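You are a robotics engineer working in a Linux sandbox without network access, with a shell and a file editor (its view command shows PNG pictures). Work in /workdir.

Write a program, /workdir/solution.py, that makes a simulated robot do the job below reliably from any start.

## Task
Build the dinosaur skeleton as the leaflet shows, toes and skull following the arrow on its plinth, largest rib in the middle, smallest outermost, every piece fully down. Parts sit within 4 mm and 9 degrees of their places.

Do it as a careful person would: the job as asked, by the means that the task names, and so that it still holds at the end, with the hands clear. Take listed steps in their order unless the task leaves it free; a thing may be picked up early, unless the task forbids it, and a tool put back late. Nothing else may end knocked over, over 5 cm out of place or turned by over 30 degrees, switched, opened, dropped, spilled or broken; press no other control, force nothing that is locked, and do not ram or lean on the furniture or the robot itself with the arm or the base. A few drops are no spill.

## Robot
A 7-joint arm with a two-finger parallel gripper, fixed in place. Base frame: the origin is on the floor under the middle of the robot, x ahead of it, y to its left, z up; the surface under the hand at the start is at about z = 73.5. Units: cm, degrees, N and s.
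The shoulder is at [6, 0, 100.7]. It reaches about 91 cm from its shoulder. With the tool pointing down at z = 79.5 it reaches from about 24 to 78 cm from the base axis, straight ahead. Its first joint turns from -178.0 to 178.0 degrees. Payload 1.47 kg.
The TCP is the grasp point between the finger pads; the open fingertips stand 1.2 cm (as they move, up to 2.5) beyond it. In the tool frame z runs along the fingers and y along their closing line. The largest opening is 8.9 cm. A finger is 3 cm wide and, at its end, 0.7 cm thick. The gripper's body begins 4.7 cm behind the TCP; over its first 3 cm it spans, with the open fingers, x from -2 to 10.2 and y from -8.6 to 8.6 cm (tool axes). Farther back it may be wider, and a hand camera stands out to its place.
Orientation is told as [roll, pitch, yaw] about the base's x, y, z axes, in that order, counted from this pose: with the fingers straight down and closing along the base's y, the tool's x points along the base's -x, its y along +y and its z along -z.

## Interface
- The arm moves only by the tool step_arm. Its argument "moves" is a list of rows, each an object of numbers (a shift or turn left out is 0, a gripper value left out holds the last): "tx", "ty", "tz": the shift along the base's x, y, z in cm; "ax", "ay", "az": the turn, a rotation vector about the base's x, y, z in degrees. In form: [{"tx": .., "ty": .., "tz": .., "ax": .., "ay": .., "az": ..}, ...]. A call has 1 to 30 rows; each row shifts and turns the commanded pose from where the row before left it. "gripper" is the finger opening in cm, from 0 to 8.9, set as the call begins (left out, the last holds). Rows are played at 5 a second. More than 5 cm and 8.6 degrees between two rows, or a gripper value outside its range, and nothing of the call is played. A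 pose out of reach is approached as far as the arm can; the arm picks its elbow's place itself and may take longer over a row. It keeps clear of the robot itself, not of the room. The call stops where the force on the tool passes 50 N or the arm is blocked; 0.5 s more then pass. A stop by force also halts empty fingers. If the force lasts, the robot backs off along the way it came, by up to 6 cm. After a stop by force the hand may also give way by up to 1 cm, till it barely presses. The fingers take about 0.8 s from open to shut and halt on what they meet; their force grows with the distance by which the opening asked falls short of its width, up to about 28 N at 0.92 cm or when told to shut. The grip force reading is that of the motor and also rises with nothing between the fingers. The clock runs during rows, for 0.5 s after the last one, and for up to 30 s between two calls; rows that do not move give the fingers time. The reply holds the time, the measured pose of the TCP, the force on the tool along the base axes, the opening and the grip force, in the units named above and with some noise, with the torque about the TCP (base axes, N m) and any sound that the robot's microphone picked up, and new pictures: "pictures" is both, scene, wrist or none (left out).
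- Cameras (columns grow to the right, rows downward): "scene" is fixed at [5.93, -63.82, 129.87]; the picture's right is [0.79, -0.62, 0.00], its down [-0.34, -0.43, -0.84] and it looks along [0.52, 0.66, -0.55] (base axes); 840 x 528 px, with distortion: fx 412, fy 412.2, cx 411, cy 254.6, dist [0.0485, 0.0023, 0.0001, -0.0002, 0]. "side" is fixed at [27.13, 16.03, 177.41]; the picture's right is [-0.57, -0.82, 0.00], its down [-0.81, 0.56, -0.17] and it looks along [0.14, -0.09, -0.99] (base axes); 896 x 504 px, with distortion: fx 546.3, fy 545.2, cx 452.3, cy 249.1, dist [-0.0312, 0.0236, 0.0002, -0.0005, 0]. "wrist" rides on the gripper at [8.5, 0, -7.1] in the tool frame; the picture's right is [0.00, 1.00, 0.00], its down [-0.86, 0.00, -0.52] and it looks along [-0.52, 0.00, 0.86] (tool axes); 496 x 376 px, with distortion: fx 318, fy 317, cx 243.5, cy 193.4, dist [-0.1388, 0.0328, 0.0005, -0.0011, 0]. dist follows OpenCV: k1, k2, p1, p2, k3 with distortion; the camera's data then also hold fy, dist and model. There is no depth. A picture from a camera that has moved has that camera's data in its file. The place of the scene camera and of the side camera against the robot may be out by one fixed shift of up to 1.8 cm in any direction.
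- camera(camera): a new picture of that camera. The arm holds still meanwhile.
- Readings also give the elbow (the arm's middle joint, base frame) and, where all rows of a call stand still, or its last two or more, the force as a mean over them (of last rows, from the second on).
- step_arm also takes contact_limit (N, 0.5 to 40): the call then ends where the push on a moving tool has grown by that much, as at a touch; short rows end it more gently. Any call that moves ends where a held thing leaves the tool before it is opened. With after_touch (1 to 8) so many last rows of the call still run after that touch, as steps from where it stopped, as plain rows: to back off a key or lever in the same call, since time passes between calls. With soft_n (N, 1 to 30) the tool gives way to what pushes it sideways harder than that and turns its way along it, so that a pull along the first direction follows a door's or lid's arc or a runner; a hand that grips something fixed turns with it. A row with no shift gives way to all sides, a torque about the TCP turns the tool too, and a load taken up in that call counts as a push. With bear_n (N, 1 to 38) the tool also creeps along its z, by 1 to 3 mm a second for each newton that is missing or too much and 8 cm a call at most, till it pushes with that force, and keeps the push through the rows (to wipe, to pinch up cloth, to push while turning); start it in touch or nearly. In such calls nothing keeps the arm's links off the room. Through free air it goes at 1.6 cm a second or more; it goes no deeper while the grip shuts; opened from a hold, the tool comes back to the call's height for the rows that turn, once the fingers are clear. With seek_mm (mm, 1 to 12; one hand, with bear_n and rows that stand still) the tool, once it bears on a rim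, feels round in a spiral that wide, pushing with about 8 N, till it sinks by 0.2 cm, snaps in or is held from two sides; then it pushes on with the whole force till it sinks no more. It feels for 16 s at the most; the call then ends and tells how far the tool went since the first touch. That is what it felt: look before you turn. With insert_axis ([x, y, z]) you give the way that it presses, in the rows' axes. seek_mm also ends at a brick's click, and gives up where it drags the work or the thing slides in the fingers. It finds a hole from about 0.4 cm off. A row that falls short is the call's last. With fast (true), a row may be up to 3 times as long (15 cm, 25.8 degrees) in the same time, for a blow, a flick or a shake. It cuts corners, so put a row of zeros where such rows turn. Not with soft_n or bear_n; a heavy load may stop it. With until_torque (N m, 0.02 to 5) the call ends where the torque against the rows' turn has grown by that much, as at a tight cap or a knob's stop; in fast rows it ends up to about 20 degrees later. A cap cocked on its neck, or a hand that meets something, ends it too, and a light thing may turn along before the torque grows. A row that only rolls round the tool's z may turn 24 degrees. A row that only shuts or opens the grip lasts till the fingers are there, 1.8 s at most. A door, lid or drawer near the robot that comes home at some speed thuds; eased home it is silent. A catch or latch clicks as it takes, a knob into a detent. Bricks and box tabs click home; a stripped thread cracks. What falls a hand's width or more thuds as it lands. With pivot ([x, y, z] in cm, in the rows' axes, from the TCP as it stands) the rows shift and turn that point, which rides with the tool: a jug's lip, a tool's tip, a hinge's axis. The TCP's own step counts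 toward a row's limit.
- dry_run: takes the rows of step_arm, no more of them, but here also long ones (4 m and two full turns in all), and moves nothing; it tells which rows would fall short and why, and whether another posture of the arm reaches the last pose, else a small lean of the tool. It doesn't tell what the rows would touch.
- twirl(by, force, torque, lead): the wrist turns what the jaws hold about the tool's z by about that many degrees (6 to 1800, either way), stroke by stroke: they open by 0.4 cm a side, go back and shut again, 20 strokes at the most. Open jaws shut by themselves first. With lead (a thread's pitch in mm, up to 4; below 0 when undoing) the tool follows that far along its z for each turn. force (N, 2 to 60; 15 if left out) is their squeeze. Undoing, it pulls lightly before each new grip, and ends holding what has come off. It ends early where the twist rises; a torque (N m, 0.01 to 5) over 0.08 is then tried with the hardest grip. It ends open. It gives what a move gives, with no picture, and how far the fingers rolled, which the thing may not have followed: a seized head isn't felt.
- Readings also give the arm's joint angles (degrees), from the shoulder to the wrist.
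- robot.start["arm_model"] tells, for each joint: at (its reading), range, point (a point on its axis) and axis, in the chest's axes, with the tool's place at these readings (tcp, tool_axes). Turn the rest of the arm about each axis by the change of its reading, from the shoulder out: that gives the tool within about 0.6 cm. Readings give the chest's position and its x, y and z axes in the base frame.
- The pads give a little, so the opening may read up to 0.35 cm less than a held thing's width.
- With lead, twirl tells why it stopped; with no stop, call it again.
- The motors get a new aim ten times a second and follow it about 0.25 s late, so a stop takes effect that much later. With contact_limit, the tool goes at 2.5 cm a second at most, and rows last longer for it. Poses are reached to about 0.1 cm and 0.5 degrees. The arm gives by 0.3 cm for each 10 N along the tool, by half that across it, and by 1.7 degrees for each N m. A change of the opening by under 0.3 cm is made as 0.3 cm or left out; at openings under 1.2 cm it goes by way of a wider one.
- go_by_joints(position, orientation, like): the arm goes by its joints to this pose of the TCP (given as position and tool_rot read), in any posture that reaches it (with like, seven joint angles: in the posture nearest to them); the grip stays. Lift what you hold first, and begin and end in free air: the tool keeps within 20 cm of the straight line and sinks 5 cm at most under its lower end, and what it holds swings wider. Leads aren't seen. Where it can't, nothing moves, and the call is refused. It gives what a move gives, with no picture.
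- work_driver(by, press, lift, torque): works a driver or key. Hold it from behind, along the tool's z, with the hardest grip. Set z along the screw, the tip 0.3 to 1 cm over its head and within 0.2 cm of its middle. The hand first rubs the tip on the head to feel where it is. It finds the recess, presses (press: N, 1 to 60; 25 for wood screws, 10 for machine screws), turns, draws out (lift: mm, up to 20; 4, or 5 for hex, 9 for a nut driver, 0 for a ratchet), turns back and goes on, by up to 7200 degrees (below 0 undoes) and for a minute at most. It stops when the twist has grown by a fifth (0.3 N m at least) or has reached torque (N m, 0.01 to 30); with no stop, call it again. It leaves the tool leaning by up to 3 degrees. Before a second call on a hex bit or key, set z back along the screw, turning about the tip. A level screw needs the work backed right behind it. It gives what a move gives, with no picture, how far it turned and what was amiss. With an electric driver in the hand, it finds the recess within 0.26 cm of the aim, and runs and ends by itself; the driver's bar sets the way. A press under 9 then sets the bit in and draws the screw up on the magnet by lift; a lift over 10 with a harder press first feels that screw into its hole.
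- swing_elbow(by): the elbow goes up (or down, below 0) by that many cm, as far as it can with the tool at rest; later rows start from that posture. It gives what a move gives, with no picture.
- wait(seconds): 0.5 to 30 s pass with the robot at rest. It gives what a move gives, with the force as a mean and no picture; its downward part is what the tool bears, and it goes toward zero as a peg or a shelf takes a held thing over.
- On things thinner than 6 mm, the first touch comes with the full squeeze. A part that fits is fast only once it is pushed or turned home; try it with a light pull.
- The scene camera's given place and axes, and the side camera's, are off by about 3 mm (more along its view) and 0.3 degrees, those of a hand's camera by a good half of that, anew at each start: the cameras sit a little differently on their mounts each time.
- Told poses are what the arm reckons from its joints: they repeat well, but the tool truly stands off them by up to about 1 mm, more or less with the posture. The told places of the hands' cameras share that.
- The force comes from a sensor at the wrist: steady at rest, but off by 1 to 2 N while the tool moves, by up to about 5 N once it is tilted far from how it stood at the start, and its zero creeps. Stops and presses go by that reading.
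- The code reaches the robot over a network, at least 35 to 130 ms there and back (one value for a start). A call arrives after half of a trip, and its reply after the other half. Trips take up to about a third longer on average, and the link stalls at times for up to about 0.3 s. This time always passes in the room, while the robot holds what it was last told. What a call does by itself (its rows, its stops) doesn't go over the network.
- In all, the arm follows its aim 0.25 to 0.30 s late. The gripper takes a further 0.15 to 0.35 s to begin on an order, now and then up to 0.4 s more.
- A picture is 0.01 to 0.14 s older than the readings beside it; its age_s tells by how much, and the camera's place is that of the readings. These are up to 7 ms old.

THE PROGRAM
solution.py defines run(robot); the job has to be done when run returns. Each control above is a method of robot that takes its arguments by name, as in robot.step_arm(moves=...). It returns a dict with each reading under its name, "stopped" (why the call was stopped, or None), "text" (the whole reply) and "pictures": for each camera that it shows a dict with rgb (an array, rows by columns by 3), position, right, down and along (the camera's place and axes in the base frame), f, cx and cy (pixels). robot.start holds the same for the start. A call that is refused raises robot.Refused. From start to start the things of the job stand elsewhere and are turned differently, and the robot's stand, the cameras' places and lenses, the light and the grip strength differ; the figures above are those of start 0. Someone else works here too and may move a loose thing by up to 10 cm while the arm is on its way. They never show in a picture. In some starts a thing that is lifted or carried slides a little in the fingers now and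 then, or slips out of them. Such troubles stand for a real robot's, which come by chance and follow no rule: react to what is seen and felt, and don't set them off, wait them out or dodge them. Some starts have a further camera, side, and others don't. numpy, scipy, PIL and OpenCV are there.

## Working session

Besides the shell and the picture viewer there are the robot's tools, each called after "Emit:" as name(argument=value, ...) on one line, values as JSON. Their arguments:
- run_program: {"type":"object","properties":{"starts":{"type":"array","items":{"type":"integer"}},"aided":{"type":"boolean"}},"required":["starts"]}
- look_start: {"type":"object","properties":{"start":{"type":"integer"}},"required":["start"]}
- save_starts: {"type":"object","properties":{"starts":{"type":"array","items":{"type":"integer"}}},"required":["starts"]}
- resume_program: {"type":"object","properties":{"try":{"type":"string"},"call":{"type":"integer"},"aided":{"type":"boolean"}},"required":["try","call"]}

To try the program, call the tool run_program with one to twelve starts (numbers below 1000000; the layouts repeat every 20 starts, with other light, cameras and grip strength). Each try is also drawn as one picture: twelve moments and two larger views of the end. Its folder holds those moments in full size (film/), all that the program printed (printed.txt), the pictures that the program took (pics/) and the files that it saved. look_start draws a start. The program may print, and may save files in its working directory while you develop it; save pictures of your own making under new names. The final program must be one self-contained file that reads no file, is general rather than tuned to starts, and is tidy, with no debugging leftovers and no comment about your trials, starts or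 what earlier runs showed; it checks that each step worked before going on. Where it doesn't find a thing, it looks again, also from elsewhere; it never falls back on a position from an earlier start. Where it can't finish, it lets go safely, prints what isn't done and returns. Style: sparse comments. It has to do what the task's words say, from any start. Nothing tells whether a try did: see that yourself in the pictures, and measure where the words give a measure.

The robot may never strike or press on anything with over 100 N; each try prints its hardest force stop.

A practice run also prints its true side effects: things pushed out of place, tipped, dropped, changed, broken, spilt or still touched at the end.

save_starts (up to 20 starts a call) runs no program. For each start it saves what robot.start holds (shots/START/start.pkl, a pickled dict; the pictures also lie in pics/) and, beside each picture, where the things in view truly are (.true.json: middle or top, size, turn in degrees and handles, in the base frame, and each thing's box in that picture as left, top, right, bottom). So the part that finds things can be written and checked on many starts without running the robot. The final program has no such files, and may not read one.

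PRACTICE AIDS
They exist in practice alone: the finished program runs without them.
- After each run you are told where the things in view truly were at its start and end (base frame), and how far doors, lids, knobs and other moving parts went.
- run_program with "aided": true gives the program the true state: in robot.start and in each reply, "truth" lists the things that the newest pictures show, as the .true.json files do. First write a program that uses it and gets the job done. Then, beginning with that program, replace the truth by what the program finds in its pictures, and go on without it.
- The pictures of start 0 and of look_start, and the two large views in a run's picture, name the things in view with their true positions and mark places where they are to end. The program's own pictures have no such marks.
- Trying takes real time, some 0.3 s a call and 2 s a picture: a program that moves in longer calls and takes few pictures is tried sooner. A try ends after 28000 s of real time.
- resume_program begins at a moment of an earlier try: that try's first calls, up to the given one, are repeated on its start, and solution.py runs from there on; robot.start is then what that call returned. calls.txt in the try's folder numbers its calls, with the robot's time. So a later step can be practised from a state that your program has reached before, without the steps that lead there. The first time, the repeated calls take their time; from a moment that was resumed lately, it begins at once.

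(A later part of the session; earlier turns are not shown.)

View /workdir/runs/028_start405/film.png

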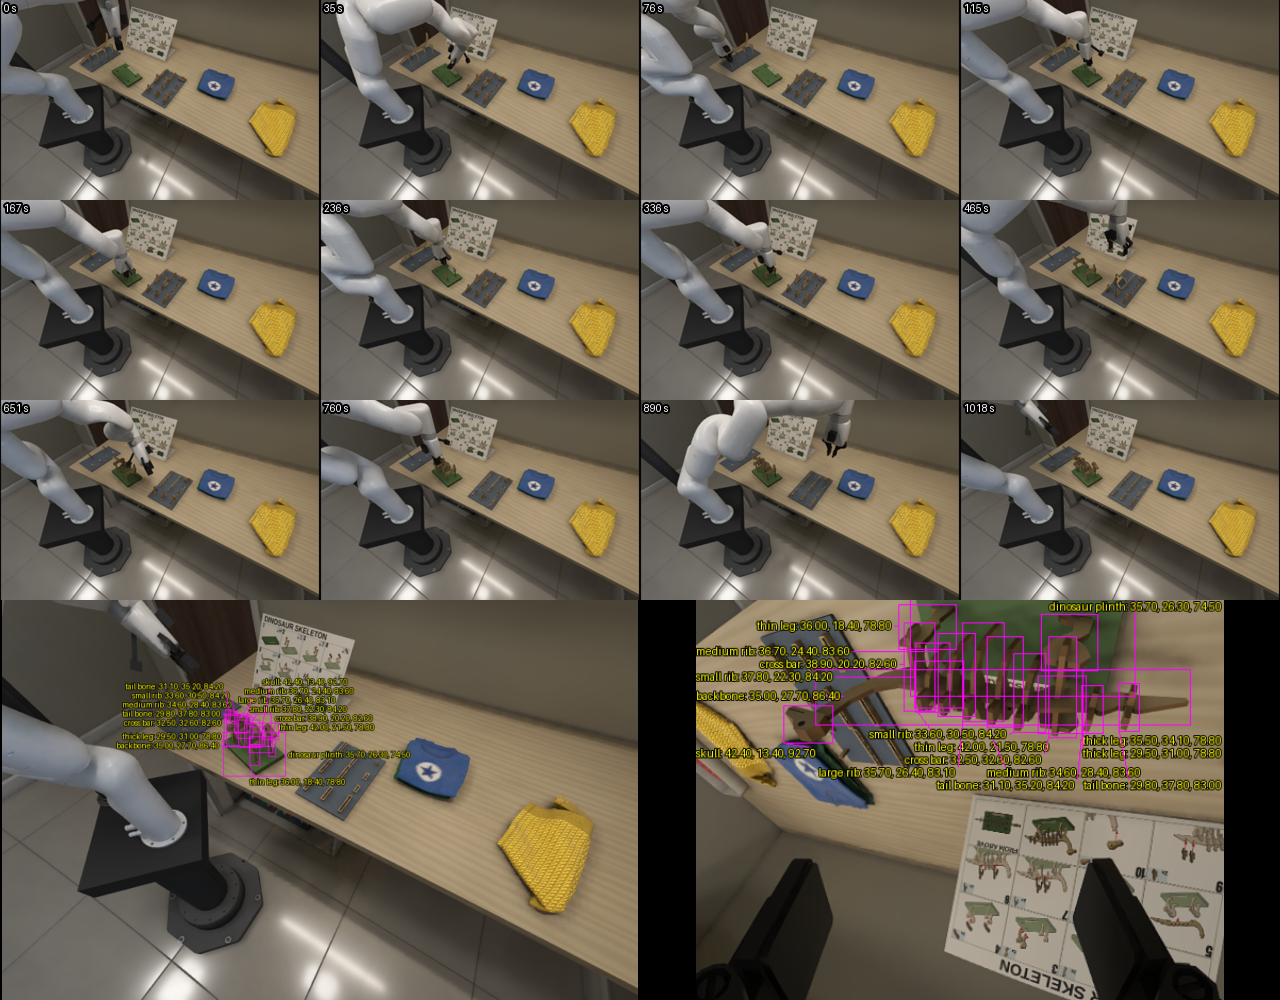

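Emit:
run_program(starts=[412,413,414,415,416,417,418,419], aided=false)

```text
start 412: the program ran to its end; ended at 843 s after 409 calls; force stops 0; side effects: none; picture: runs/029_start412/film.png
truly, at the start (base frame, cm): dinosaur plinth middle [30.0, 34.9, 74.5], turned -127.0 degrees; thin leg middle [5.8, 46.8, 78.8], turned -42.0 degrees; thin leg middle [10.4, 52.1, 78.8], turned -42.0 degrees; thick leg middle [15.2, 57.2, 78.8], turned -42.0 degrees; thick leg middle [19.9, 62.4, 78.8], turned -42.0 degrees; cross bar middle [53.7, 28.1, 75.6], turned -42.0 degrees; cross bar middle [58.9, 23.4, 75.6], turned -42.0 degrees; backbone middle [6.5, 60.1, 81.2], turned -132.0 degrees; small rib middle [40.5, 13.4, 77.6], turned -42.0 degrees; medium rib middle [50.9, 4.0, 78.1], turned -42.0 degrees; large rib middle [52.4, 16.1, 78.7], turned -42.0 degrees; medium rib middle [47.2, 20.8, 78.1], turned -42.0 degrees; small rib middle [45.7, 8.7, 77.6], turned -42.0 degrees; tail bone middle [55.9, 9.6, 76.1], turned -42.0 degrees; tail bone middle [60.3, 14.4, 76.1], turned -42.0 degrees; skull middle [64.5, 20.0, 77.0], turned -42.0 degrees
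truly, at the end (base frame, cm): dinosaur plinth middle [30.0, 34.8, 74.5], turned -127.0 degrees; thin leg middle [31.6, 42.6, 78.8], turned -127.0 degrees; thin leg middle [37.0, 38.6, 78.8], turned -127.0 degrees; thick leg middle [23.1, 31.3, 78.8], turned -127.0 degrees; thick leg middle [28.6, 27.2, 78.8], turned -127.0 degrees; cross bar middle [34.2, 40.5, 82.6], turned 53.0 degrees; cross bar middle [25.9, 29.2, 82.6], turned 53.0 degrees; backbone middle [29.2, 33.7, 86.4], turned -127.0 degrees; small rib middle [32.8, 38.5, 84.2], turned 53.0 degrees; medium rib middle [28.7, 33.0, 83.6], turned 54.0 degrees; large rib middle [30.0, 34.9, 83.1], turned 53.0 degrees; medium rib middle [31.4, 36.7, 83.6], turned 53.0 degrees; small rib middle [27.3, 31.1, 84.2], turned 54.0 degrees; tail bone middle [22.4, 24.6, 83.0], turned 53.0 degrees; tail bone middle [24.1, 26.8, 84.2], turned 53.0 degrees; skull middle [38.8, 46.6, 92.7], turned -127.0 degrees
The skeleton is complete.

start 413: the program ran to its end; ended at 806 s after 415 calls; force stops 0; side effects: none; picture: runs/029_start413/film.png
truly, at the start (base frame, cm): dinosaur plinth middle [35.4, 37.8, 74.5], turned -113.0 degrees; thin leg middle [7.0, 46.7, 78.8], turned -37.0 degrees; thin leg middle [11.3, 52.3, 78.8], turned -37.0 degrees; thick leg middle [15.6, 57.8, 78.8], turned -37.0 degrees; thick leg middle [19.9, 63.3, 78.8], turned -37.0 degrees; cross bar middle [56.1, 28.5, 75.6], turned -46.0 degrees; cross bar middle [60.9, 23.4, 75.6], turned -46.0 degrees; backbone middle [6.7, 59.9, 81.2], turned -127.0 degrees; small rib middle [41.7, 14.8, 77.6], turned -46.0 degrees; medium rib middle [51.3, 4.7, 78.1], turned -46.0 degrees; large rib middle [53.8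, 16.6, 78.7], turned -46.0 degrees; medium rib middle [49.0, 21.7, 78.1], turned -46.0 degrees; small rib middle [46.5, 9.7, 77.6], turned -46.0 degrees; tail bone middle [56.8, 9.8, 76.1], turned -46.0 degrees; tail bone middle [61.5, 14.3, 76.1], turned -46.0 degrees; skull middle [66.1, 19.6, 77.0], turned -46.0 degrees
truly, at the end (base frame, cm): dinosaur plinth middle [35.4, 37.8, 74.5], turned -113.0 degrees; thin leg middle [35.1, 45.8, 78.8], turned -113.0 degrees; thin leg middle [41.4, 43.1, 78.8], turned -113.0 degrees; thick leg middle [29.6, 32.8, 78.8], turned -113.0 degrees; thick leg middle [35.8, 30.1, 78.8], turned -113.0 degrees; cross bar middle [38.2, 44.2, 82.6], turned -113.0 degrees; cross bar middle [32.7, 31.4, 82.6], turned -113.0 degrees; backbone middle [34.9, 36.4, 86.4], turned -113.0 degrees; small rib middle [37.3, 42.0, 84.2], turned -113.0 degrees; medium rib middle [34.6, 35.7, 83.6], turned 67.0 degrees; large rib middle [35.5, 37.8, 83.1], turned -113.0 degrees; medium rib middle [36.4, 39.9, 83.6], turned -113.0 degrees; small rib middle [33.6, 33.6, 84.2], turned 68.0 degrees; tail bone middle [30.4, 26.1, 83.0], turned -113.0 degrees; tail bone middle [31.5, 28.6, 84.2], turned -114.0 degrees; skull middle [41.2, 51.3, 92.7], turned -113.0 degrees
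The skeleton is complete.

start 414: the program ran to its end; ended at 1075 s after 496 calls; force stops 0; side effects: none; picture: runs/029_start414/film.png
truly, at the start (base frame, cm): dinosaur plinth middle [41.3, -9.2, 74.5], turned -7.0 degrees; thin leg middle [27.1, 21.4, 78.8], turned -90.0 degrees; thin leg middle [34.1, 21.4, 78.8], turned -90.0 degrees; thick leg middle [41.1, 21.3, 78.8], turned -90.0 degrees; thick leg middle [48.1, 21.3, 78.8], turned -90.0 degrees; cross bar middle [48.1, -29.6, 75.6], turned -92.0 degrees; cross bar middle [47.9, -36.6, 75.6], turned -92.0 degrees; backbone middle [37.4, 29.7, 81.2], turned -180.0 degrees; small rib middle [28.3, -29.0, 77.6], turned -92.0 degrees; medium rib middle [27.9, -43.0, 78.1], turned -92.0 degrees; large rib middle [38.1, -36.3, 78.7], turned -92.0 degrees; medium rib middle [38.3, -29.3, 78.1], turned -92.0 degrees; small rib middle [28.1, -36.0, 77.6], turned -92.0 degrees; tail bone middle [35.4, -43.2, 76.1], turned -92.0 degrees; tail bone middle [41.9, -43.4, 76.1], turned -92.0 degrees; skull middle [48.9, -43.0, 77.0], turned -92.0 degrees
truly, at the end (base frame, cm): dinosaur plinth middle [41.3, -9.2, 74.5], turned -7.0 degrees; thin leg middle [33.7, -11.7, 78.8], turned -7.0 degrees; thin leg middle [34.5, -5.0, 78.8], turned -7.0 degrees; thick leg middle [47.8, -13.3, 78.8], turned -6.0 degrees; thick leg middle [48.5, -6.6, 78.8], turned -6.0 degrees; cross bar middle [34.3, -8.4, 82.6], turned -7.0 degrees; cross bar middle [48.2, -10.0, 82.6], turned -7.0 degrees; backbone middle [42.7, -9.3, 86.4], turned -7.0 degrees; small rib middle [36.7, -8.6, 84.2], turned -7.0 degrees; medium rib middle [43.5, -9.4, 83.6], turned -7.0 degrees; large rib middle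 [41.2, -9.2, 83.1], turned -6.0 degrees; medium rib middle [39.0, -8.9, 83.6], turned -6.0 degrees; small rib middle [45.8, -9.6, 84.2], turned -7.0 degrees; tail bone middle [54.0, -10.6, 83.0], turned -6.0 degrees; tail bone middle [51.2, -10.3, 84.2], turned -7.0 degrees; skull middle [26.7, -7.4, 92.7], turned -7.0 degrees
The skeleton is complete.

start 415: the program ran to its end; ended at 836 s after 400 calls; force stops 0; side effects: none; picture: runs/029_start415/film.png
truly, at the start (base frame, cm): dinosaur plinth middle [27.0, 37.9, 74.5], turned 51.0 degrees; thin leg middle [4.7, 49.2, 78.8], turned -49.0 degrees; thin leg middle [10.0, 53.8, 78.8], turned -49.0 degrees; thick leg middle [15.4, 58.3, 78.8], turned -49.0 degrees; thick leg middle [20.7, 62.9, 78.8], turned -49.0 degrees; cross bar middle [56.5, 28.3, 75.6], turned -51.0 degrees; cross bar middle [60.9, 22.8, 75.6], turned -51.0 degrees; backbone middle [7.0, 62.2, 81.2], turned -139.0 degrees; small rib middle [41.0, 16.0, 77.6], turned -51.0 degrees; medium rib middle [49.8, 5.0, 78.1], turned -51.0 degrees; large rib middle [53.2, 16.7, 78.7], turned -51.0 degrees; medium rib middle [48.8, 22.2, 78.1], turned -51.0 degrees; small rib middle [45.4, 10.5, 77.6], turned -51.0 degrees; tail bone middle [55.6, 9.7, 76.1], turned -51.0 degrees; tail bone middle [60.7, 13.8, 76.1], turned -51.0 degrees; skull middle [65.8, 18.6, 77.0], turned -51.0 degrees
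truly, at the end (base frame, cm): dinosaur plinth middle [27.0, 37.9, 74.5], turned 51.0 degrees; thin leg middle [25.2, 30.1, 78.8], turned 51.0 degrees; thin leg middle [19.9, 34.3, 78.8], turned 52.0 degrees; thick leg middle [34.0, 41.2, 78.8], turned 51.0 degrees; thick leg middle [28.7, 45.4, 78.8], turned 52.0 degrees; cross bar middle [22.7, 32.3, 82.6], turned 51.0 degrees; cross bar middle [31.3, 43.3, 82.6], turned 51.0 degrees; backbone middle [27.9, 39.0, 86.4], turned 51.0 degrees; small rib middle [24.1, 34.2, 84.2], turned 51.0 degrees; medium rib middle [28.4, 39.6, 83.6], turned 51.0 degrees; large rib middle [27.0, 37.8, 83.1], turned 51.0 degrees; medium rib middle [25.6, 36.1, 83.6], turned 51.0 degrees; small rib middle [29.9, 41.4, 84.2], turned 51.0 degrees; tail bone middle [35.0, 47.8, 83.0], turned 51.0 degrees; tail bone middle [33.2, 45.7, 84.2], turned 51.0 degrees; skull middle [17.9, 26.4, 92.8], turned 52.0 degrees
The skeleton is complete.

start 416: the program ran to its end; ended at 804 s after 412 calls; force stops 0; side effects: none; picture: runs/029_start416/film.png
truly, at the start (base frame, cm): dinosaur plinth middle [45.5, 4.9, 74.5], turned -93.0 degrees; thin leg middle [29.5, 27.8, 78.8], turned -92.0 degrees; thin leg middle [36.5, 27.6, 78.8], turned -92.0 degrees; thick leg middle [43.5, 27.2, 78.8], turned -92.0 degrees; thick leg middle [50.5, 26.9, 78.8], turned -92.0 degrees; cross bar middle [49.1, -22.7, 75.6], turned -86.0 degrees; cross bar middle [49.6, -29.7, 75.6], turned -86.0 degrees; backbone middle [40.1, 35.7, 81.2], turned 178.0 degrees; small rib middle [29.3, -24.2, 77.6], turned -86.0 degrees; medium rib middle [30.4, -38.2, 78.1], turned -86.0 degrees; large rib middle [39.8, -30.4, 78.7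], turned -86.0 degrees; medium rib middle [39.3, -23.5, 78.1], turned -86.0 degrees; small rib middle [29.9, -31.2, 77.6], turned -86.0 degrees; tail bone middle [37.9, -37.6, 76.1], turned -86.0 degrees; tail bone middle [44.3, -37.1, 76.1], turned -86.0 degrees; skull middle [51.3, -36.0, 77.0], turned -86.0 degrees
truly, at the end (base frame, cm): dinosaur plinth middle [45.5, 4.9, 74.5], turned -93.0 degrees; thin leg middle [42.5, 12.2, 78.8], turned -93.0 degrees; thin leg middle [49.3, 11.9, 78.8], turned -93.0 degrees; thick leg middle [41.8, -1.9, 78.8], turned -93.0 degrees; thick leg middle [48.6, -2.2, 78.8], turned -93.0 degrees; cross bar middle [45.9, 11.9, 82.6], turned -93.0 degrees; cross bar middle [45.2, -2.1, 82.6], turned -93.0 degrees; backbone middle [45.5, 3.4, 86.4], turned -92.0 degrees; small rib middle [45.7, 9.5, 84.2], turned -93.0 degrees; medium rib middle [45.4, 2.6, 83.6], turned -92.0 degrees; large rib middle [45.5, 4.9, 83.1], turned -93.0 degrees; medium rib middle [45.6, 7.1, 83.6], turned -93.0 degrees; small rib middle [45.4, 0.2, 84.2], turned -93.0 degrees; tail bone middle [45.0, -7.9, 83.0], turned -93.0 degrees; tail bone middle [45.1, -5.1, 84.2], turned -93.0 degrees; skull middle [46.2, 19.5, 92.7], turned -92.0 degrees
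The skeleton is complete.

start 417: the program ran to its end; ended at 825 s after 396 calls; force stops 0; side effects: none; picture: runs/029_start417/film.png
truly, at the start (base frame, cm): dinosaur plinth middle [42.0, 27.2, 74.5], turned 111.0 degrees; thin leg middle [14.1, 37.9, 78.8], turned -52.0 degrees; thin leg middle [19.6, 42.2, 78.8], turned -52.0 degrees; thick leg middle [25.2, 46.4, 78.8], turned -52.0 degrees; thick leg middle [30.7, 50.8, 78.8], turned -52.0 degrees; cross bar middle [66.4, 18.5, 75.6], turned -48.0 degrees; cross bar middle [71.2, 13.3, 75.6], turned -48.0 degrees; backbone middle [17.0, 50.8, 81.2], turned -142.0 degrees; small rib middle [51.8, 5.1, 77.6], turned -48.0 degrees; medium rib middle [61.2, -5.2, 78.1], turned -48.0 degrees; large rib middle [63.9, 6.7, 78.7], turned -48.0 degrees; medium rib middle [59.2, 11.9, 78.1], turned -48.0 degrees; small rib middle [56.5, -0.1, 77.6], turned -48.0 degrees; tail bone middle [66.8, -0.2, 76.1], turned -48.0 degrees; tail bone middle [71.6, 4.2, 76.1], turned -48.0 degrees; skull middle [76.3, 9.4, 77.0], turned -48.0 degrees
truly, at the end (base frame, cm): dinosaur plinth middle [42.0, 27.2, 74.5], turned 111.0 degrees; thin leg middle [47.8, 21.7, 78.8], turned 111.0 degrees; thin leg middle [41.4, 19.3, 78.8], turned 111.0 degrees; thick leg middle [42.8, 35.0, 78.8], turned 111.0 degrees; thick leg middle [36.4, 32.5, 78.8], turned 111.0 degrees; cross bar middle [44.5, 20.7, 82.6], turned -69.0 degrees; cross bar middle [39.6, 33.8, 82.6], turned -69.0 degrees; backbone middle [41.5, 28.7, 86.4], turned 111.0 degrees; small rib middle [43.7, 22.9, 84.2], turned -69.0 degrees; medium rib middle [41.3, 29.4, 83.6], turned -69.0 degrees; large rib middle [42.1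, 27.2, 83.1], turned -69.0 degrees; medium rib middle [42.9, 25.1, 83.6], turned -69.0 degrees; small rib middle [40.5, 31.5, 84.2], turned -69.0 degrees; tail bone middle [37.5, 39.2, 83.0], turned -68.0 degrees; tail bone middle [38.5, 36.6, 84.2], turned -69.0 degrees; skull middle [47.3, 13.6, 92.7], turned 111.0 degrees
The skeleton is complete.

start 418: the program ran to its end; ended at 820 s after 414 calls; force stops 0; side effects: none; picture: runs/029_start418/film.png
truly, at the start (base frame, cm): dinosaur plinth middle [41.6, 46.9, 74.5], turned 171.0 degrees; thin leg middle [16.2, 51.6, 78.8], turned -43.0 degrees; thin leg middle [21.0, 56.7, 78.8], turned -43.0 degrees; thick leg middle [25.9, 61.7, 78.8], turned -43.0 degrees; thick leg middle [30.7, 66.8, 78.8], turned -43.0 degrees; cross bar middle [65.4, 31.1, 75.6], turned -43.0 degrees; cross bar middle [70.5, 26.3, 75.6], turned -43.0 degrees; backbone middle [17.2, 64.8, 81.2], turned -133.0 degrees; small rib middle [51.9, 16.6, 77.6], turned -43.0 degrees; medium rib middle [62.1, 7.1, 78.1], turned -43.0 degrees; large rib middle [63.8, 19.2, 78.7], turned -43.0 degrees; medium rib middle [58.7, 23.9, 78.1], turned -43.0 degrees; small rib middle [57.0, 11.9, 77.6], turned -43.0 degrees; tail bone middle [67.2, 12.6, 76.1], turned -43.0 degrees; tail bone middle [71.7, 17.3, 76.1], turned -43.0 degrees; skull middle [76.0, 22.8, 77.0], turned -43.0 degrees
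truly, at the end (base frame, cm): dinosaur plinth middle [41.6, 46.9, 74.5], turned 171.0 degrees; thin leg middle [49.3, 49.1, 78.8], turned 171.0 degrees; thin leg middle [48.2, 42.4, 78.8], turned 171.0 degrees; thick leg middle [35.3, 51.4, 78.8], turned 171.0 degrees; thick leg middle [34.2, 44.7, 78.8], turned 171.0 degrees; cross bar middle [48.5, 45.8, 82.6], turned -9.0 degrees; cross bar middle [34.7, 48.0, 82.6], turned -9.0 degrees; backbone middle [40.1, 47.1, 86.4], turned 171.0 degrees; small rib middle [46.2, 46.2, 84.2], turned -10.0 degrees; medium rib middle [39.3, 47.3, 83.6], turned -9.0 degrees; large rib middle [41.6, 46.9, 83.1], turned -9.0 degrees; medium rib middle [43.9, 46.5, 83.6], turned -9.0 degrees; small rib middle [37.1, 47.6, 84.2], turned -9.0 degrees; tail bone middle [29.0, 48.9, 83.0], turned -8.0 degrees; tail bone middle [31.7, 48.5, 84.2], turned -10.0 degrees; skull middle [56.1, 44.6, 92.7], turned 171.0 degrees
The skeleton is complete.

start 419: the program ran to its end; ended at 829 s after 409 calls; force stops 0; side effects: none; picture: runs/029_start419/film.png
truly, at the start (base frame, cm): dinosaur plinth middle [45.1, -0.4, 74.5], turned -8.0 degrees; thin leg middle [31.5, 21.1, 78.8], turned -91.0 degrees; thin leg middle [38.5, 21.0, 78.8], turned -91.0 degrees; thick leg middle [45.5, 20.7, 78.8], turned -91.0 degrees; thick leg middle [52.5, 20.6, 78.8], turned -91.0 degrees; cross bar middle [54.8, -29.4, 75.6], turned -89.0 degrees; cross bar middle [54.9, -36.4, 75.6], turned -89.0 degrees; backbone middle [41.9, 29.2, 81.2], turned 179.0 degrees; small rib middle [35.0, -29.7, 77.6], turned -89.0 degrees; medium rib middle [35.2, -43.7, 78.1], turned -89.0 degrees; large rib middle [45.1,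 -36.5, 78.7], turned -89.0 degrees; medium rib middle [45.0, -29.5, 78.1], turned -89.0 degrees; small rib middle [35.1, -36.7, 77.6], turned -89.0 degrees; tail bone middle [42.7, -43.6, 76.1], turned -89.0 degrees; tail bone middle [49.2, -43.5, 76.1], turned -89.0 degrees; skull middle [56.2, -42.7, 77.0], turned -89.0 degrees
truly, at the end (base frame, cm): dinosaur plinth middle [45.1, -0.4, 74.5], turned -8.0 degrees; thin leg middle [37.6, -2.8, 78.8], turned -8.0 degrees; thin leg middle [38.4, 3.9, 78.8], turned -7.0 degrees; thick leg middle [51.6, -4.7, 78.8], turned -8.0 degrees; thick leg middle [52.5, 2.1, 78.8], turned -8.0 degrees; cross bar middle [38.2, 0.6, 82.6], turned -8.0 degrees; cross bar middle [52.1, -1.3, 82.6], turned -7.0 degrees; backbone middle [46.6, -0.5, 86.4], turned -8.0 degrees; small rib middle [40.6, 0.3, 84.2], turned -7.0 degrees; medium rib middle [47.4, -0.6, 83.6], turned -8.0 degrees; large rib middle [45.1, -0.3, 83.1], turned -8.0 degrees; medium rib middle [42.9, 0.0, 83.6], turned -7.0 degrees; small rib middle [49.7, -0.9, 84.2], turned -9.0 degrees; tail bone middle [57.8, -2.0, 83.0], turned -7.0 degrees; tail bone middle [55.0, -1.7, 84.2], turned -8.0 degrees; skull middle [30.6, 1.7, 92.7], turned -8.0 degrees
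The skeleton is complete.
```

```bash
mkdir -p /tmp/chk && cd /tmp/chk && cat > m.py <<'EOF'
import numpy as np
D = {
400:"39.3 2.8 2;32.2 -0.9 2;32.0 5.9 2;46.4 -0.4 2;46.1 6.4 2;32.3 2.5 2;46.3 3.0 1;40.8 2.8 2;34.7 2.6 2;41.6 2.8 2;39.3 2.7 2;37.0 2.7 2;43.9 2.8 2;52.1 3.1 1;49.3 3.0 2;24.7 2.2 2",
401:"28.5 43.8 170;36.1 46.0 170;35.0 39.3 170;22.2 48.3 171;21.0 41.6 171;35.4 42.7 -10;21.6 45.0 -10;27.0 44.1 171;33.0 43.1 -9;26.2 44.2 -9;28.5 43.9 -9;30.7 43.5 -9;23.9 44.6 -9;15.8 45.9 -9;18.6 45.5 -9;42.9 41.5 171",
402:"42.7 -0.3 24;37.5 -6.3 24;34.8 -0.1 24;50.5 -0.7 23;47.7 5.6 23;36.3 -3.1 -156;49.1 2.5 -156;44.1 0.3 23;38.5 -2.1 -156;44.8 0.6 23;42.7 -0.3 -157;40.6 -1.2 -157;47.0 1.5 23;54.5 4.7 24;51.9 3.6 24;29.3 -6.1 23",
403:"45.5 7.1 -37;37.7 8.7 -37;41.8 14.2 -37;49.0 0.3 -37;53.1 5.7 -37;39.9 11.3 -37;51.1 3.0 -37;46.7 6.3 -37;41.8 9.9 -37;47.3 5.8 -37;45.5 7.2 -37;43.6 8.5 -37;49.2 4.4 -37;55.7 -0.5 -37;53.5 1.2 -37;33.7 15.9 -37",
404:"40.2 35.5 -85;36.2 42.4 -85;43.0 43.0 -85;37.5 28.3 -85;44.2 28.9 -85;39.6 42.5 -85;40.8 28.6 -85;40.4 34.1 -85;39.8 40.1 -85;40.4 33.3 -86;40.2 35.6 -85;40.0 37.8 -85;40.6 31.0 -85;41.3 22.8 -86;41.1 25.6 -85;38.9 50.2 -85",
405:"35.7 26.3 117;42.0 21.5 117;36.0 18.4 117;35.5 34.1 117;29.5 31.0 117;38.9 20.2 -63;32.5 32.6 -63;35.0 27.7 117;37.8 22.3 -63;34.6 28.4 -62;35.7 26.4 -63;36.7 24.4 -63;33.6 30.5 -63;29.8 37.8 -63;31.1 35.2 -63;42.4 13.4 117",
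406:"38.7 36.3 158;46.7 36.6 158;44.1 30.4 158;33.6 42.1 158;31.0 35.8 158;45.2 33.6 -22;32.3 38.9 -22;37.3 36.8 158;43.0 34.5 -22;36.6 37.1 -22;38.7 36.3 -23;40.9 35.4 -23;34.5 38.0 -23;26.9 41.2 -23;29.5 40.1 -22;52.2 30.7 158",
407:"35.0 46.2 -146;39.0 53.0 -146;42.9 47.4 -146;27.3 45.1 -146;31.1 39.4 -146;40.8 50.1 35;29.2 42.3 34;33.7 45.3 -146;38.8 48.7 34;33.1 44.9 34;35.0 46.2 34;36.8 47.5 34;31.1 43.6 34;24.4 39.0 34;26.7 40.6 34;47.0 54.3 -146",
408:"32.4 35.8 -10;24.7 33.8 -10;26.0 40.5 -10;38.6 31.2 -10;39.9 37.9 -11;25.6 37.1 -11;39.3 34.5 -11;33.9 35.5 -11;27.9 36.6 -12;34.7 35.4 -11;32.4 35.8 -10;30.2 36.2 -10;36.9 34.9 -10;45.0 33.5 -11;42.3 34.0 -11;18.0 38.5 -10",
409:"37.5 4.3 -122;38.4 12.2 -121;44.2 8.7 -122;31.0 0.2 -121;36.8 -3.4 -122;41.2 10.3 -121;33.8 -1.6 -122;36.7 3.1 -122;39.9 8.2 -122;36.3 2.4 -122;37.5 4.3 -122;38.7 6.3 -122;35.1 0.4 -122;30.8 -6.5 -121;32.3 -4.1 -122;45.2 16.8 -122",
410:"39.4 38.0 95;43.4 31.2 95;36.6 30.6 95;42.2 45.2 95;35.4 44.7 95;40.0 31.0 -85;38.8 45.0 -85;39.3 39.5 95;39.8 33.4 -85;39.2 40.3 -85;39.4 38.0 -85;39.6 35.7 -85;39.0 42.6 -85;38.3 50.8 -85;38.5 48.0 -85;40.7 23.4 95",
411:"32.4 -7.4 136;40.0 -10.0 136;35.2 -14.8 136;29.8 -0.1 136;25.1 -5.0 136;37.4 -12.3 -45;27.4 -2.5 -44;31.4 -6.4 136;35.7 -10.6 -45;30.8 -5.8 -44;32.4 -7.4 -44;34.1 -9.0 -45;29.1 -4.2 -44;23.2 1.5 -43;25.2 -0.5 -43;43.0 -17.6 136",
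412:"30.0 34.8 -127;31.6 42.6 -127;37.0 38.6 -127;23.1 31.3 -127;28.6 27.2 -127;34.2 40.5 53;25.9 29.2 53;29.2 33.7 -127;32.8 38.5 53;28.7 33.0 54;30.0 34.9 53;31.4 36.7 53;27.3 31.1 54;22.4 24.6 53;24.1 26.8 53;38.8 46.6 -127",
413:"35.4 37.8 -113;35.1 45.8 -113;41.4 43.1 -113;29.6 32.8 -113;35.8 30.1 -113;38.2 44.2 -113;32.7 31.4 -113;34.9 36.4 -113;37.3 42.0 -113;34.6 35.7 67;35.5 37.8 -113;36.4 39.9 -113;33.6 33.6 68;30.4 26.1 -113;31.5 28.6 -114;41.2 51.3 -113",
414:"41.3 -9.2 -7;33.7 -11.7 -7;34.5 -5.0 -7;47.8 -13.3 -6;48.5 -6.6 -6;34.3 -8.4 -7;48.2 -10.0 -7;42.7 -9.3 -7;36.7 -8.6 -7;43.5 -9.4 -7;41.2 -9.2 -6;39.0 -8.9 -6;45.8 -9.6 -7;54.0 -10.6 -6;51.2 -10.3 -7;26.7 -7.4 -7",
415:"27.0 37.9 51;25.2 30.1 51;19.9 34.3 52;34.0 41.2 51;28.7 45.4 52;22.7 32.3 51;31.3 43.3 51;27.9 39.0 51;24.1 34.2 51;28.4 39.6 51;27.0 37.8 51;25.6 36.1 51;29.9 41.4 51;35.0 47.8 51;33.2 45.7 51;17.9 26.4 52",
416:"45.5 4.9 -93;42.5 12.2 -93;49.3 11.9 -93;41.8 -1.9 -93;48.6 -2.2 -93;45.9 11.9 -93;45.2 -2.1 -93;45.5 3.4 -92;45.7 9.5 -93;45.4 2.6 -92;45.5 4.9 -93;45.6 7.1 -93;45.4 0.2 -93;45.0 -7.9 -93;45.1 -5.1 -93;46.2 19.5 -92",
417:"42.0 27.2 111;47.8 21.7 111;41.4 19.3 111;42.8 35.0 111;36.4 32.5 111;44.5 20.7 -69;39.6 33.8 -69;41.5 28.7 111;43.7 22.9 -69;41.3 29.4 -69;42.1 27.2 -69;42.9 25.1 -69;40.5 31.5 -69;37.5 39.2 -68;38.5 36.6 -69;47.3 13.6 111",
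418:"41.6 46.9 171;49.3 49.1 171;48.2 42.4 171;35.3 51.4 171;34.2 44.7 171;48.5 45.8 -9;34.7 48.0 -9;40.1 47.1 171;46.2 46.2 -10;39.3 47.3 -9;41.6 46.9 -9;43.9 46.5 -9;37.1 47.6 -9;29.0 48.9 -8;31.7 48.5 -10;56.1 44.6 171",
419:"45.1 -0.4 -8;37.6 -2.8 -8;38.4 3.9 -7;51.6 -4.7 -8;52.5 2.1 -8;38.2 0.6 -8;52.1 -1.3 -7;46.6 -0.5 -8;40.6 0.3 -7;47.4 -0.6 -8;45.1 -0.3 -8;42.9 0.0 -7;49.7 -0.9 -9;57.8 -2.0 -7;55.0 -1.7 -8;30.6 1.7 -8",
}
ref = np.array([(-7.2,-3.4),(-7.2,3.4),(6.95,-3.4),(6.95,3.4),(-7,0),(7,0),(1.5,0),(-4.6,0),(2.3,0),(0,0),(-2.3,0),(4.6,0),(12.8,0),(10,0),(-14.6,0)])
sym = np.array([360]*4+[180]*2+[360]+[180]*7+[360])
for s, t in D.items():
    a = np.array([r.split() for r in t.split(';')], float)
    y = np.radians(a[0,2]); R = np.array([[np.cos(y),-np.sin(y)],[np.sin(y),np.cos(y)]])
    e = np.linalg.norm((a[1:,:2]-a[0,:2])@R - ref, axis=1)
    d = abs((a[1:,2]-a[0,2]+sym/2)%sym-sym/2)
    print(s, 'worst offset mm %.1f'%(10*e.max()), 'worst turn', d.max())
EOF
python3 m.py
```

```text
400 worst offset mm 1.6 worst turn 1.0
401 worst offset mm 2.4 worst turn 1.0
402 worst offset mm 2.3 worst turn 1.0
403 worst offset mm 1.4 worst turn 0.0
404 worst offset mm 1.6 worst turn 1.0
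405 worst offset mm 1.6 worst turn 1.0
406 worst offset mm 1.6 worst turn 1.0
407 worst offset mm 1.2 worst turn 1.0
408 worst offset mm 1.7 worst turn 2.0
409 worst offset mm 1.3 worst turn 1.0
410 worst offset mm 0.8 worst turn 0.0
411 worst offset mm 1.1 worst turn 1.0
412 worst offset mm 1.4 worst turn 1.0
413 worst offset mm 1.1 worst turn 1.0
414 worst offset mm 1.7 worst turn 1.0
415 worst offset mm 1.9 worst turn 1.0
416 worst offset mm 1.8 worst turn 1.0
417 worst offset mm 1.5 worst turn 1.0
418 worst offset mm 0.8 worst turn 1.0
419 worst offset mm 1.8 worst turn 1.0
```

```bash
cd /workdir && cmp solution.py runs/029_start414/solution.py && echo same && head -c 600 runs/029_start414/calls.txt && echo && grep -n "gripper" runs/029_start414/calls.txt | cut -c1-170 | tail -50; cat dev/p.py; ls runs/029_start414/pics | wc -l; for r in runs/028_* runs/029_*; do echo $r $(grep -c -i "thud" $r/calls.txt) $(grep -c -i "left the tool" $r/calls.txt); done
```

```text
same
1 1.3 s step_arm
2 4.5 s go_by_joints
3 5.4 s step_arm
4 8.0 s go_by_joints
5 9.7 s step_arm
6 12.2 s go_by_joints
7 13.9 s step_arm
8 16.4 s go_by_joints
9 18.1 s step_arm
10 20.8 s step_arm
11 23.5 s go_by_joints
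12 24.4 s step_arm
13 26.0 s step_arm
14 29.6 s go_by_joints
15 32.3 s step_arm
16 33.2 s step_arm
17 37.9 s step_arm
18 38.9 s step_arm
19 42.6 s step_arm
20 43.5 s step_arm
21 46.8 s step_arm
22 47.6 s step_arm
23 50.7 s step_arm
24 51.6 s step_arm
25 54.5 s step_arm
26 55.4 s step_arm
27 60.1 s step_arm
28 60.9 s step_arm
29 64.4 s step_arm
30 67.1 s step_arm
31 73.4 s go_by_join
"""p.py RUN i j k ... : mosaic of the wrist pictures of those calls -> /tmp/p.png"""
exec(open('/workdir/dev/r.py').read())
L=rec(sys.argv[1]); ids=[]
for a in sys.argv[2:]:
    ids+=[i for i in range(int(a.split('-')[0]),min(len(L),int(a.split('-')[-1])+1)) if not isinstance(L[i][2],str) and L[i][2].get('pictures',{}).get('wrist')]
mosaic([label(gam(L[i][2]['pictures']['wrist']['rgb']),i) for i in ids],min(3,len(ids)) if len(ids)!=4 else 2,'/tmp/p.png')
236
runs/028_start400 0 0
runs/028_start401 0 0
runs/028_start402 0 0
runs/028_start403 0 0
runs/028_start404 0 0
runs/028_start405 0 0
runs/028_start406 0 0
runs/028_start407 0 0
runs/028_start408 0 0
runs/028_start409 0 0
runs/028_start410 0 0
runs/028_start411 0 0
runs/029_start412 0 0
runs/029_start413 0 0
runs/029_start414 0 0
runs/029_start415 0 0
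runs/029_start416 0 0
runs/029_start417 0 0
runs/029_start418 0 0
runs/029_start419 0 0
```

View /workdir/runs/029_start414/film.png

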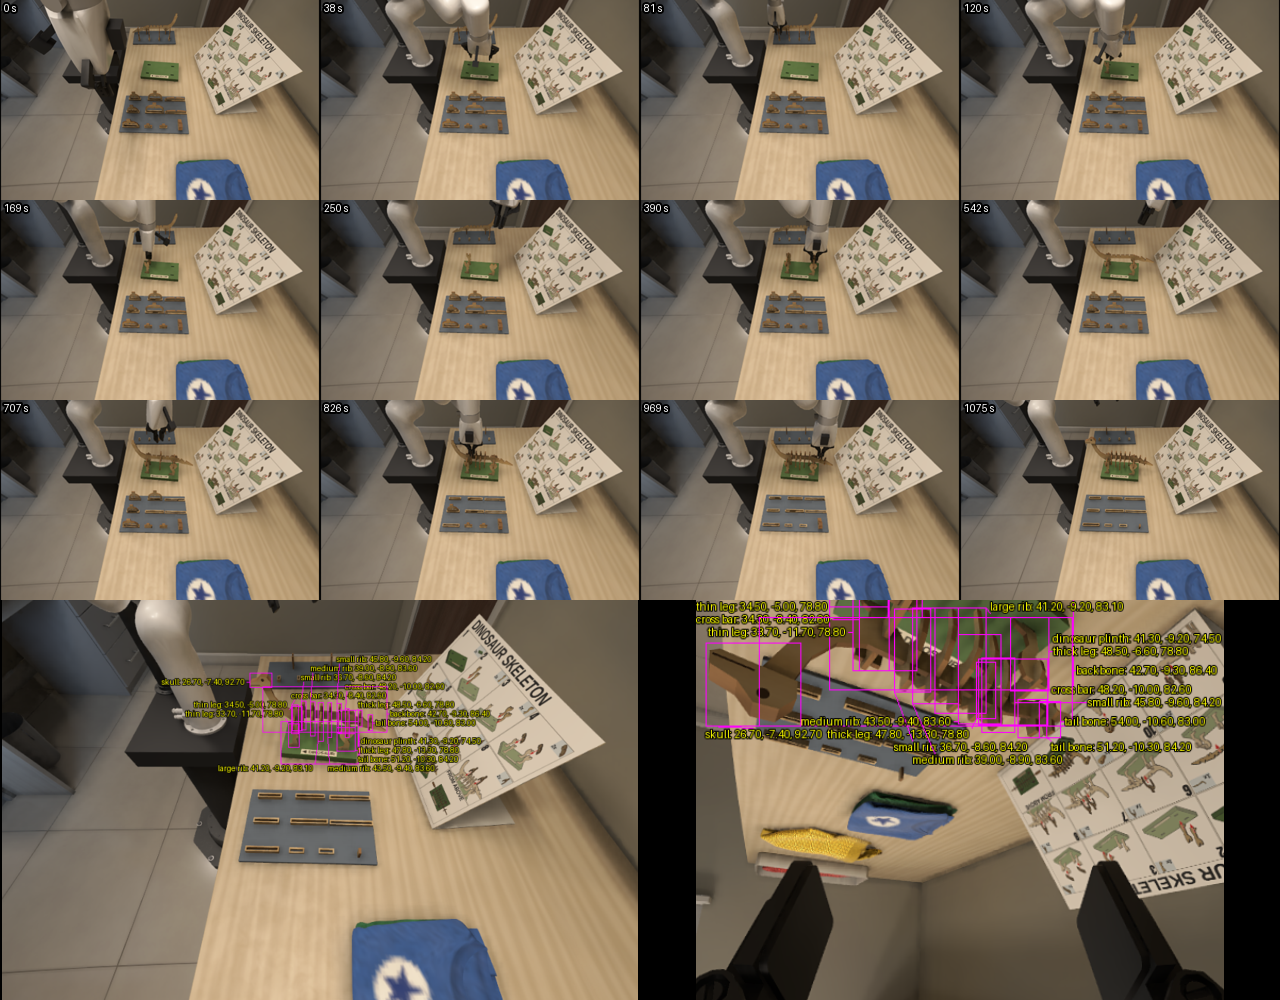

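```bash
cd /workdir && ls runs/029_start414/pics | grep png | tr '\n' ' ' | cut -c1-400; echo; ls runs/029_start413/pics | grep -c png; python3 - <<'EOF'
import glob, cv2, numpy as np, os
fs=sorted(glob.glob('runs/029_start414/pics/*wrist.png'))
print(len(fs))
fs=fs[20:92]
ims=[]
for f in fs:
    im=cv2.resize(cv2.imread(f),(220,167),interpolation=cv2.INTER_AREA)
    im=np.uint8(255*(im/255.)**0.7)
    cv2.putText(im,os.path.basename(f)[:3],(2,14),0,0.5,(0,255,255),1)
    ims.append(im)
while len(ims)%9: ims.append(ims[0]*0)
cv2.imwrite('/tmp/p414.png',np.vstack([np.hstack(ims[i:i+9]) for i in range(0,len(ims),9)]))
EOF
```

```text
000_scene.png 000_side.png 000_wrist.png 003_wrist.png 006_wrist.png 009_wrist.png 011_wrist.png 016_wrist.png 021_wrist.png 024_wrist.png 026_wrist.png 029_wrist.png 032_wrist.png 034_wrist.png 037_wrist.png 044_wrist.png 049_wrist.png 052_wrist.png 075_wrist.png 080_wrist.png 087_wrist.png 091_wrist.png 094_wrist.png 111_wrist.png 116_wrist.png 122_wrist.png 126_wrist.png 129_wrist.png 143_wrist

96
116
```

View /tmp/p414.png

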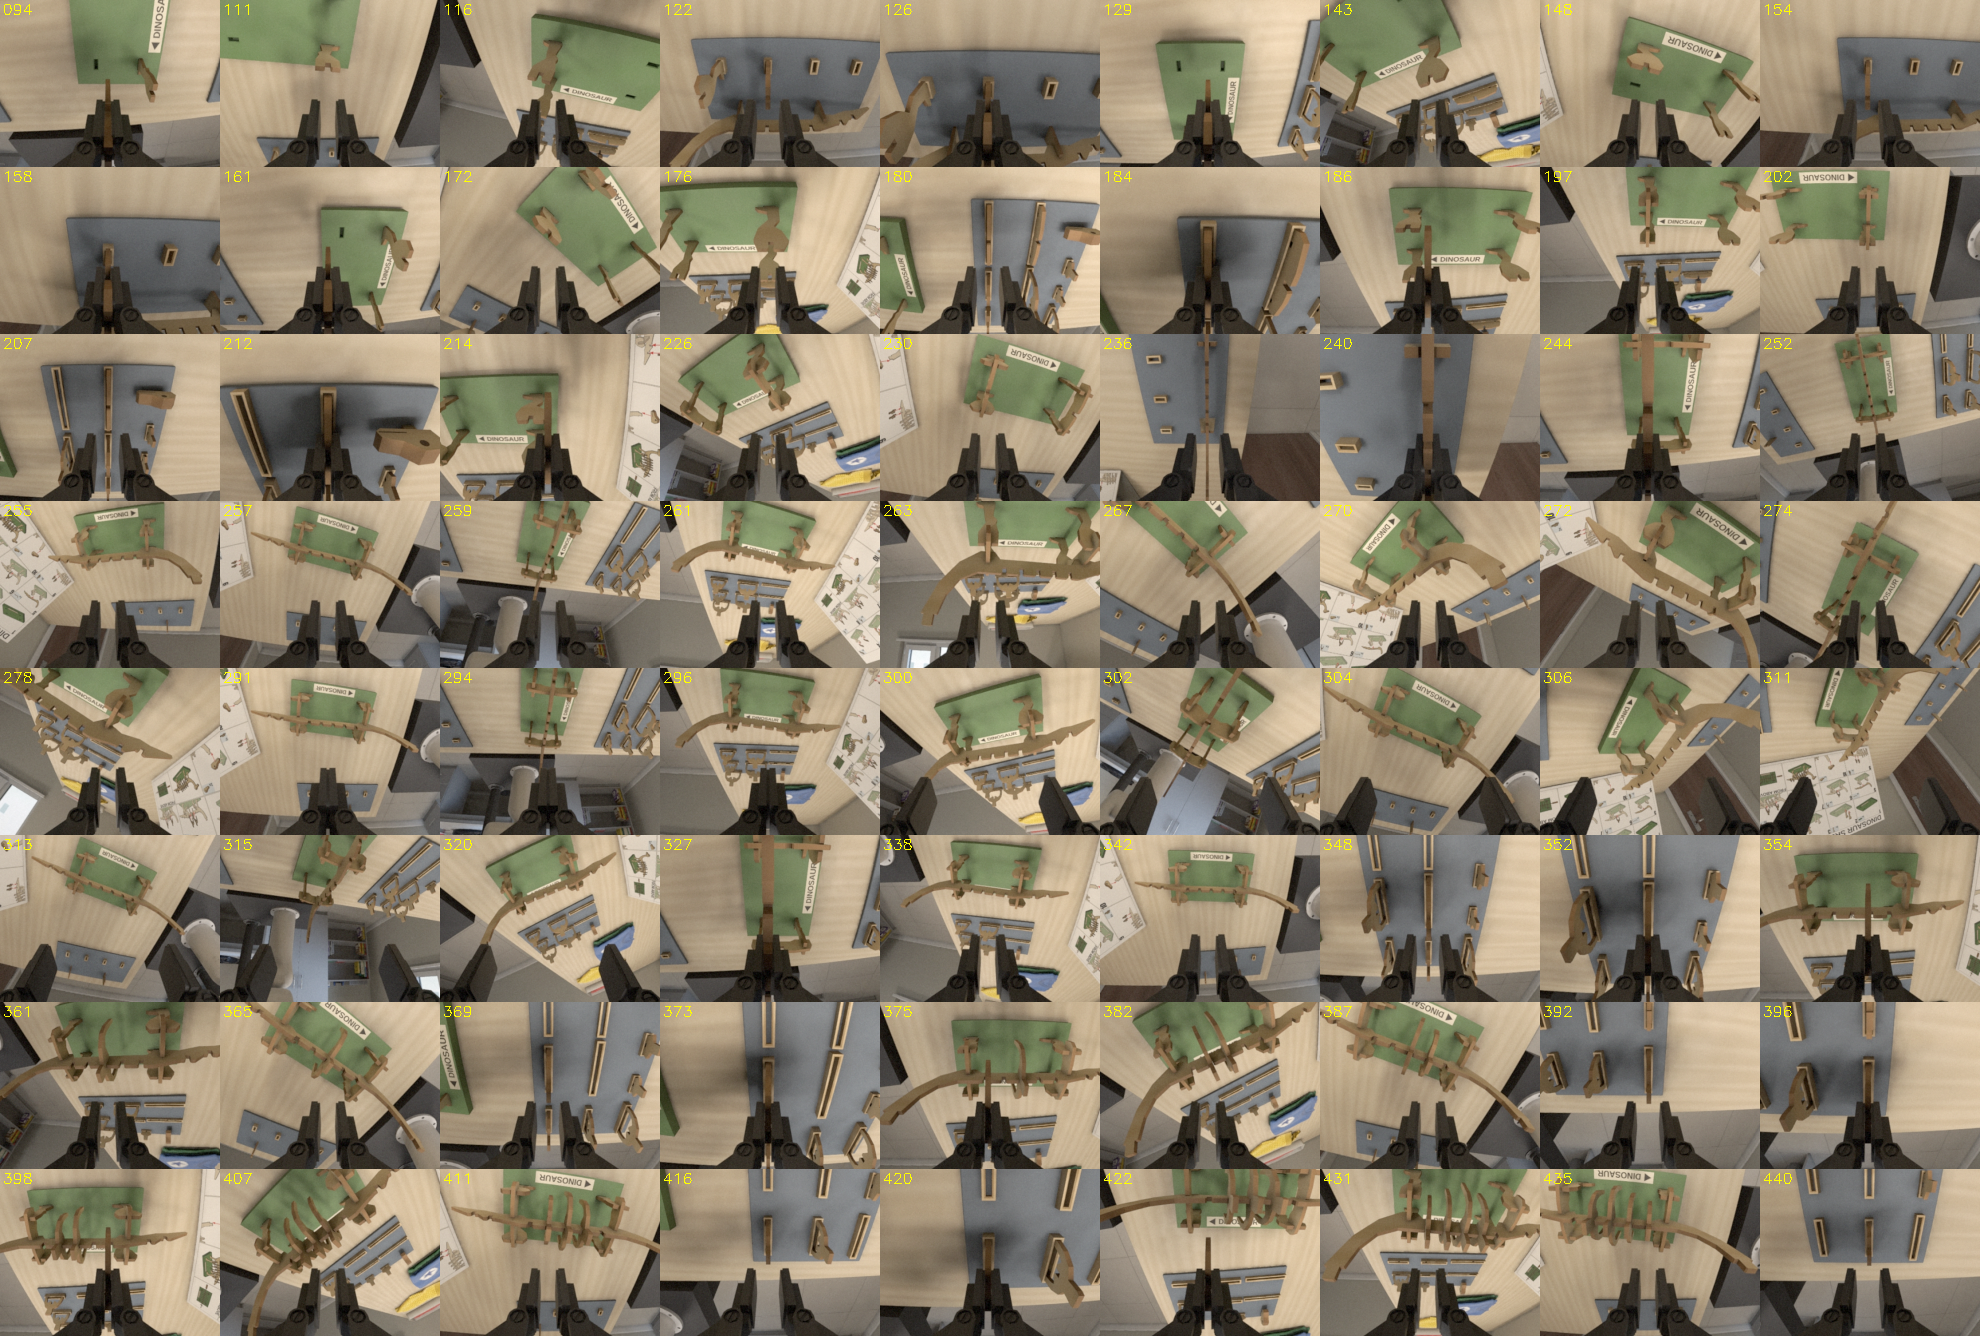

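```bash
cd /workdir && python3 - <<'EOF'
import glob, cv2, numpy as np, os
for r,a,b in (('028_start404',48,72),('028_start405',48,84)):
    fs=sorted(glob.glob(f'runs/{r}/pics/*wrist.png'))[a:b]
    ims=[]
    for f in fs:
        im=cv2.resize(cv2.imread(f),(310,235),interpolation=cv2.INTER_AREA)
        im=np.uint8(255*(im/255.)**0.7)
        cv2.putText(im,os.path.basename(f)[:3],(2,14),0,0.5,(0,255,255),1)
        ims.append(im)
    while len(ims)%6: ims.append(ims[0]*0)
    cv2.imwrite(f'/tmp/{r}.png',np.vstack([np.hstack(ims[i:i+6]) for i in range(0,len(ims),6)]))
EOF
ls runs/028_start404/film runs/028_start405/film
```

```text
runs/028_start404/film:
00_0s.png
01_38s.png
02_76s.png
03_110s.png
04_154s.png
05_215s.png
06_272s.png
07_379s.png
08_527s.png
09_655s.png
10_766s.png
11_879s.png

runs/028_start405/film:
00_0s.png
01_35s.png
02_76s.png
03_115s.png
04_167s.png
05_236s.png
06_336s.png
07_465s.png
08_651s.png
09_760s.png
10_890s.png
11_1018s.png
```

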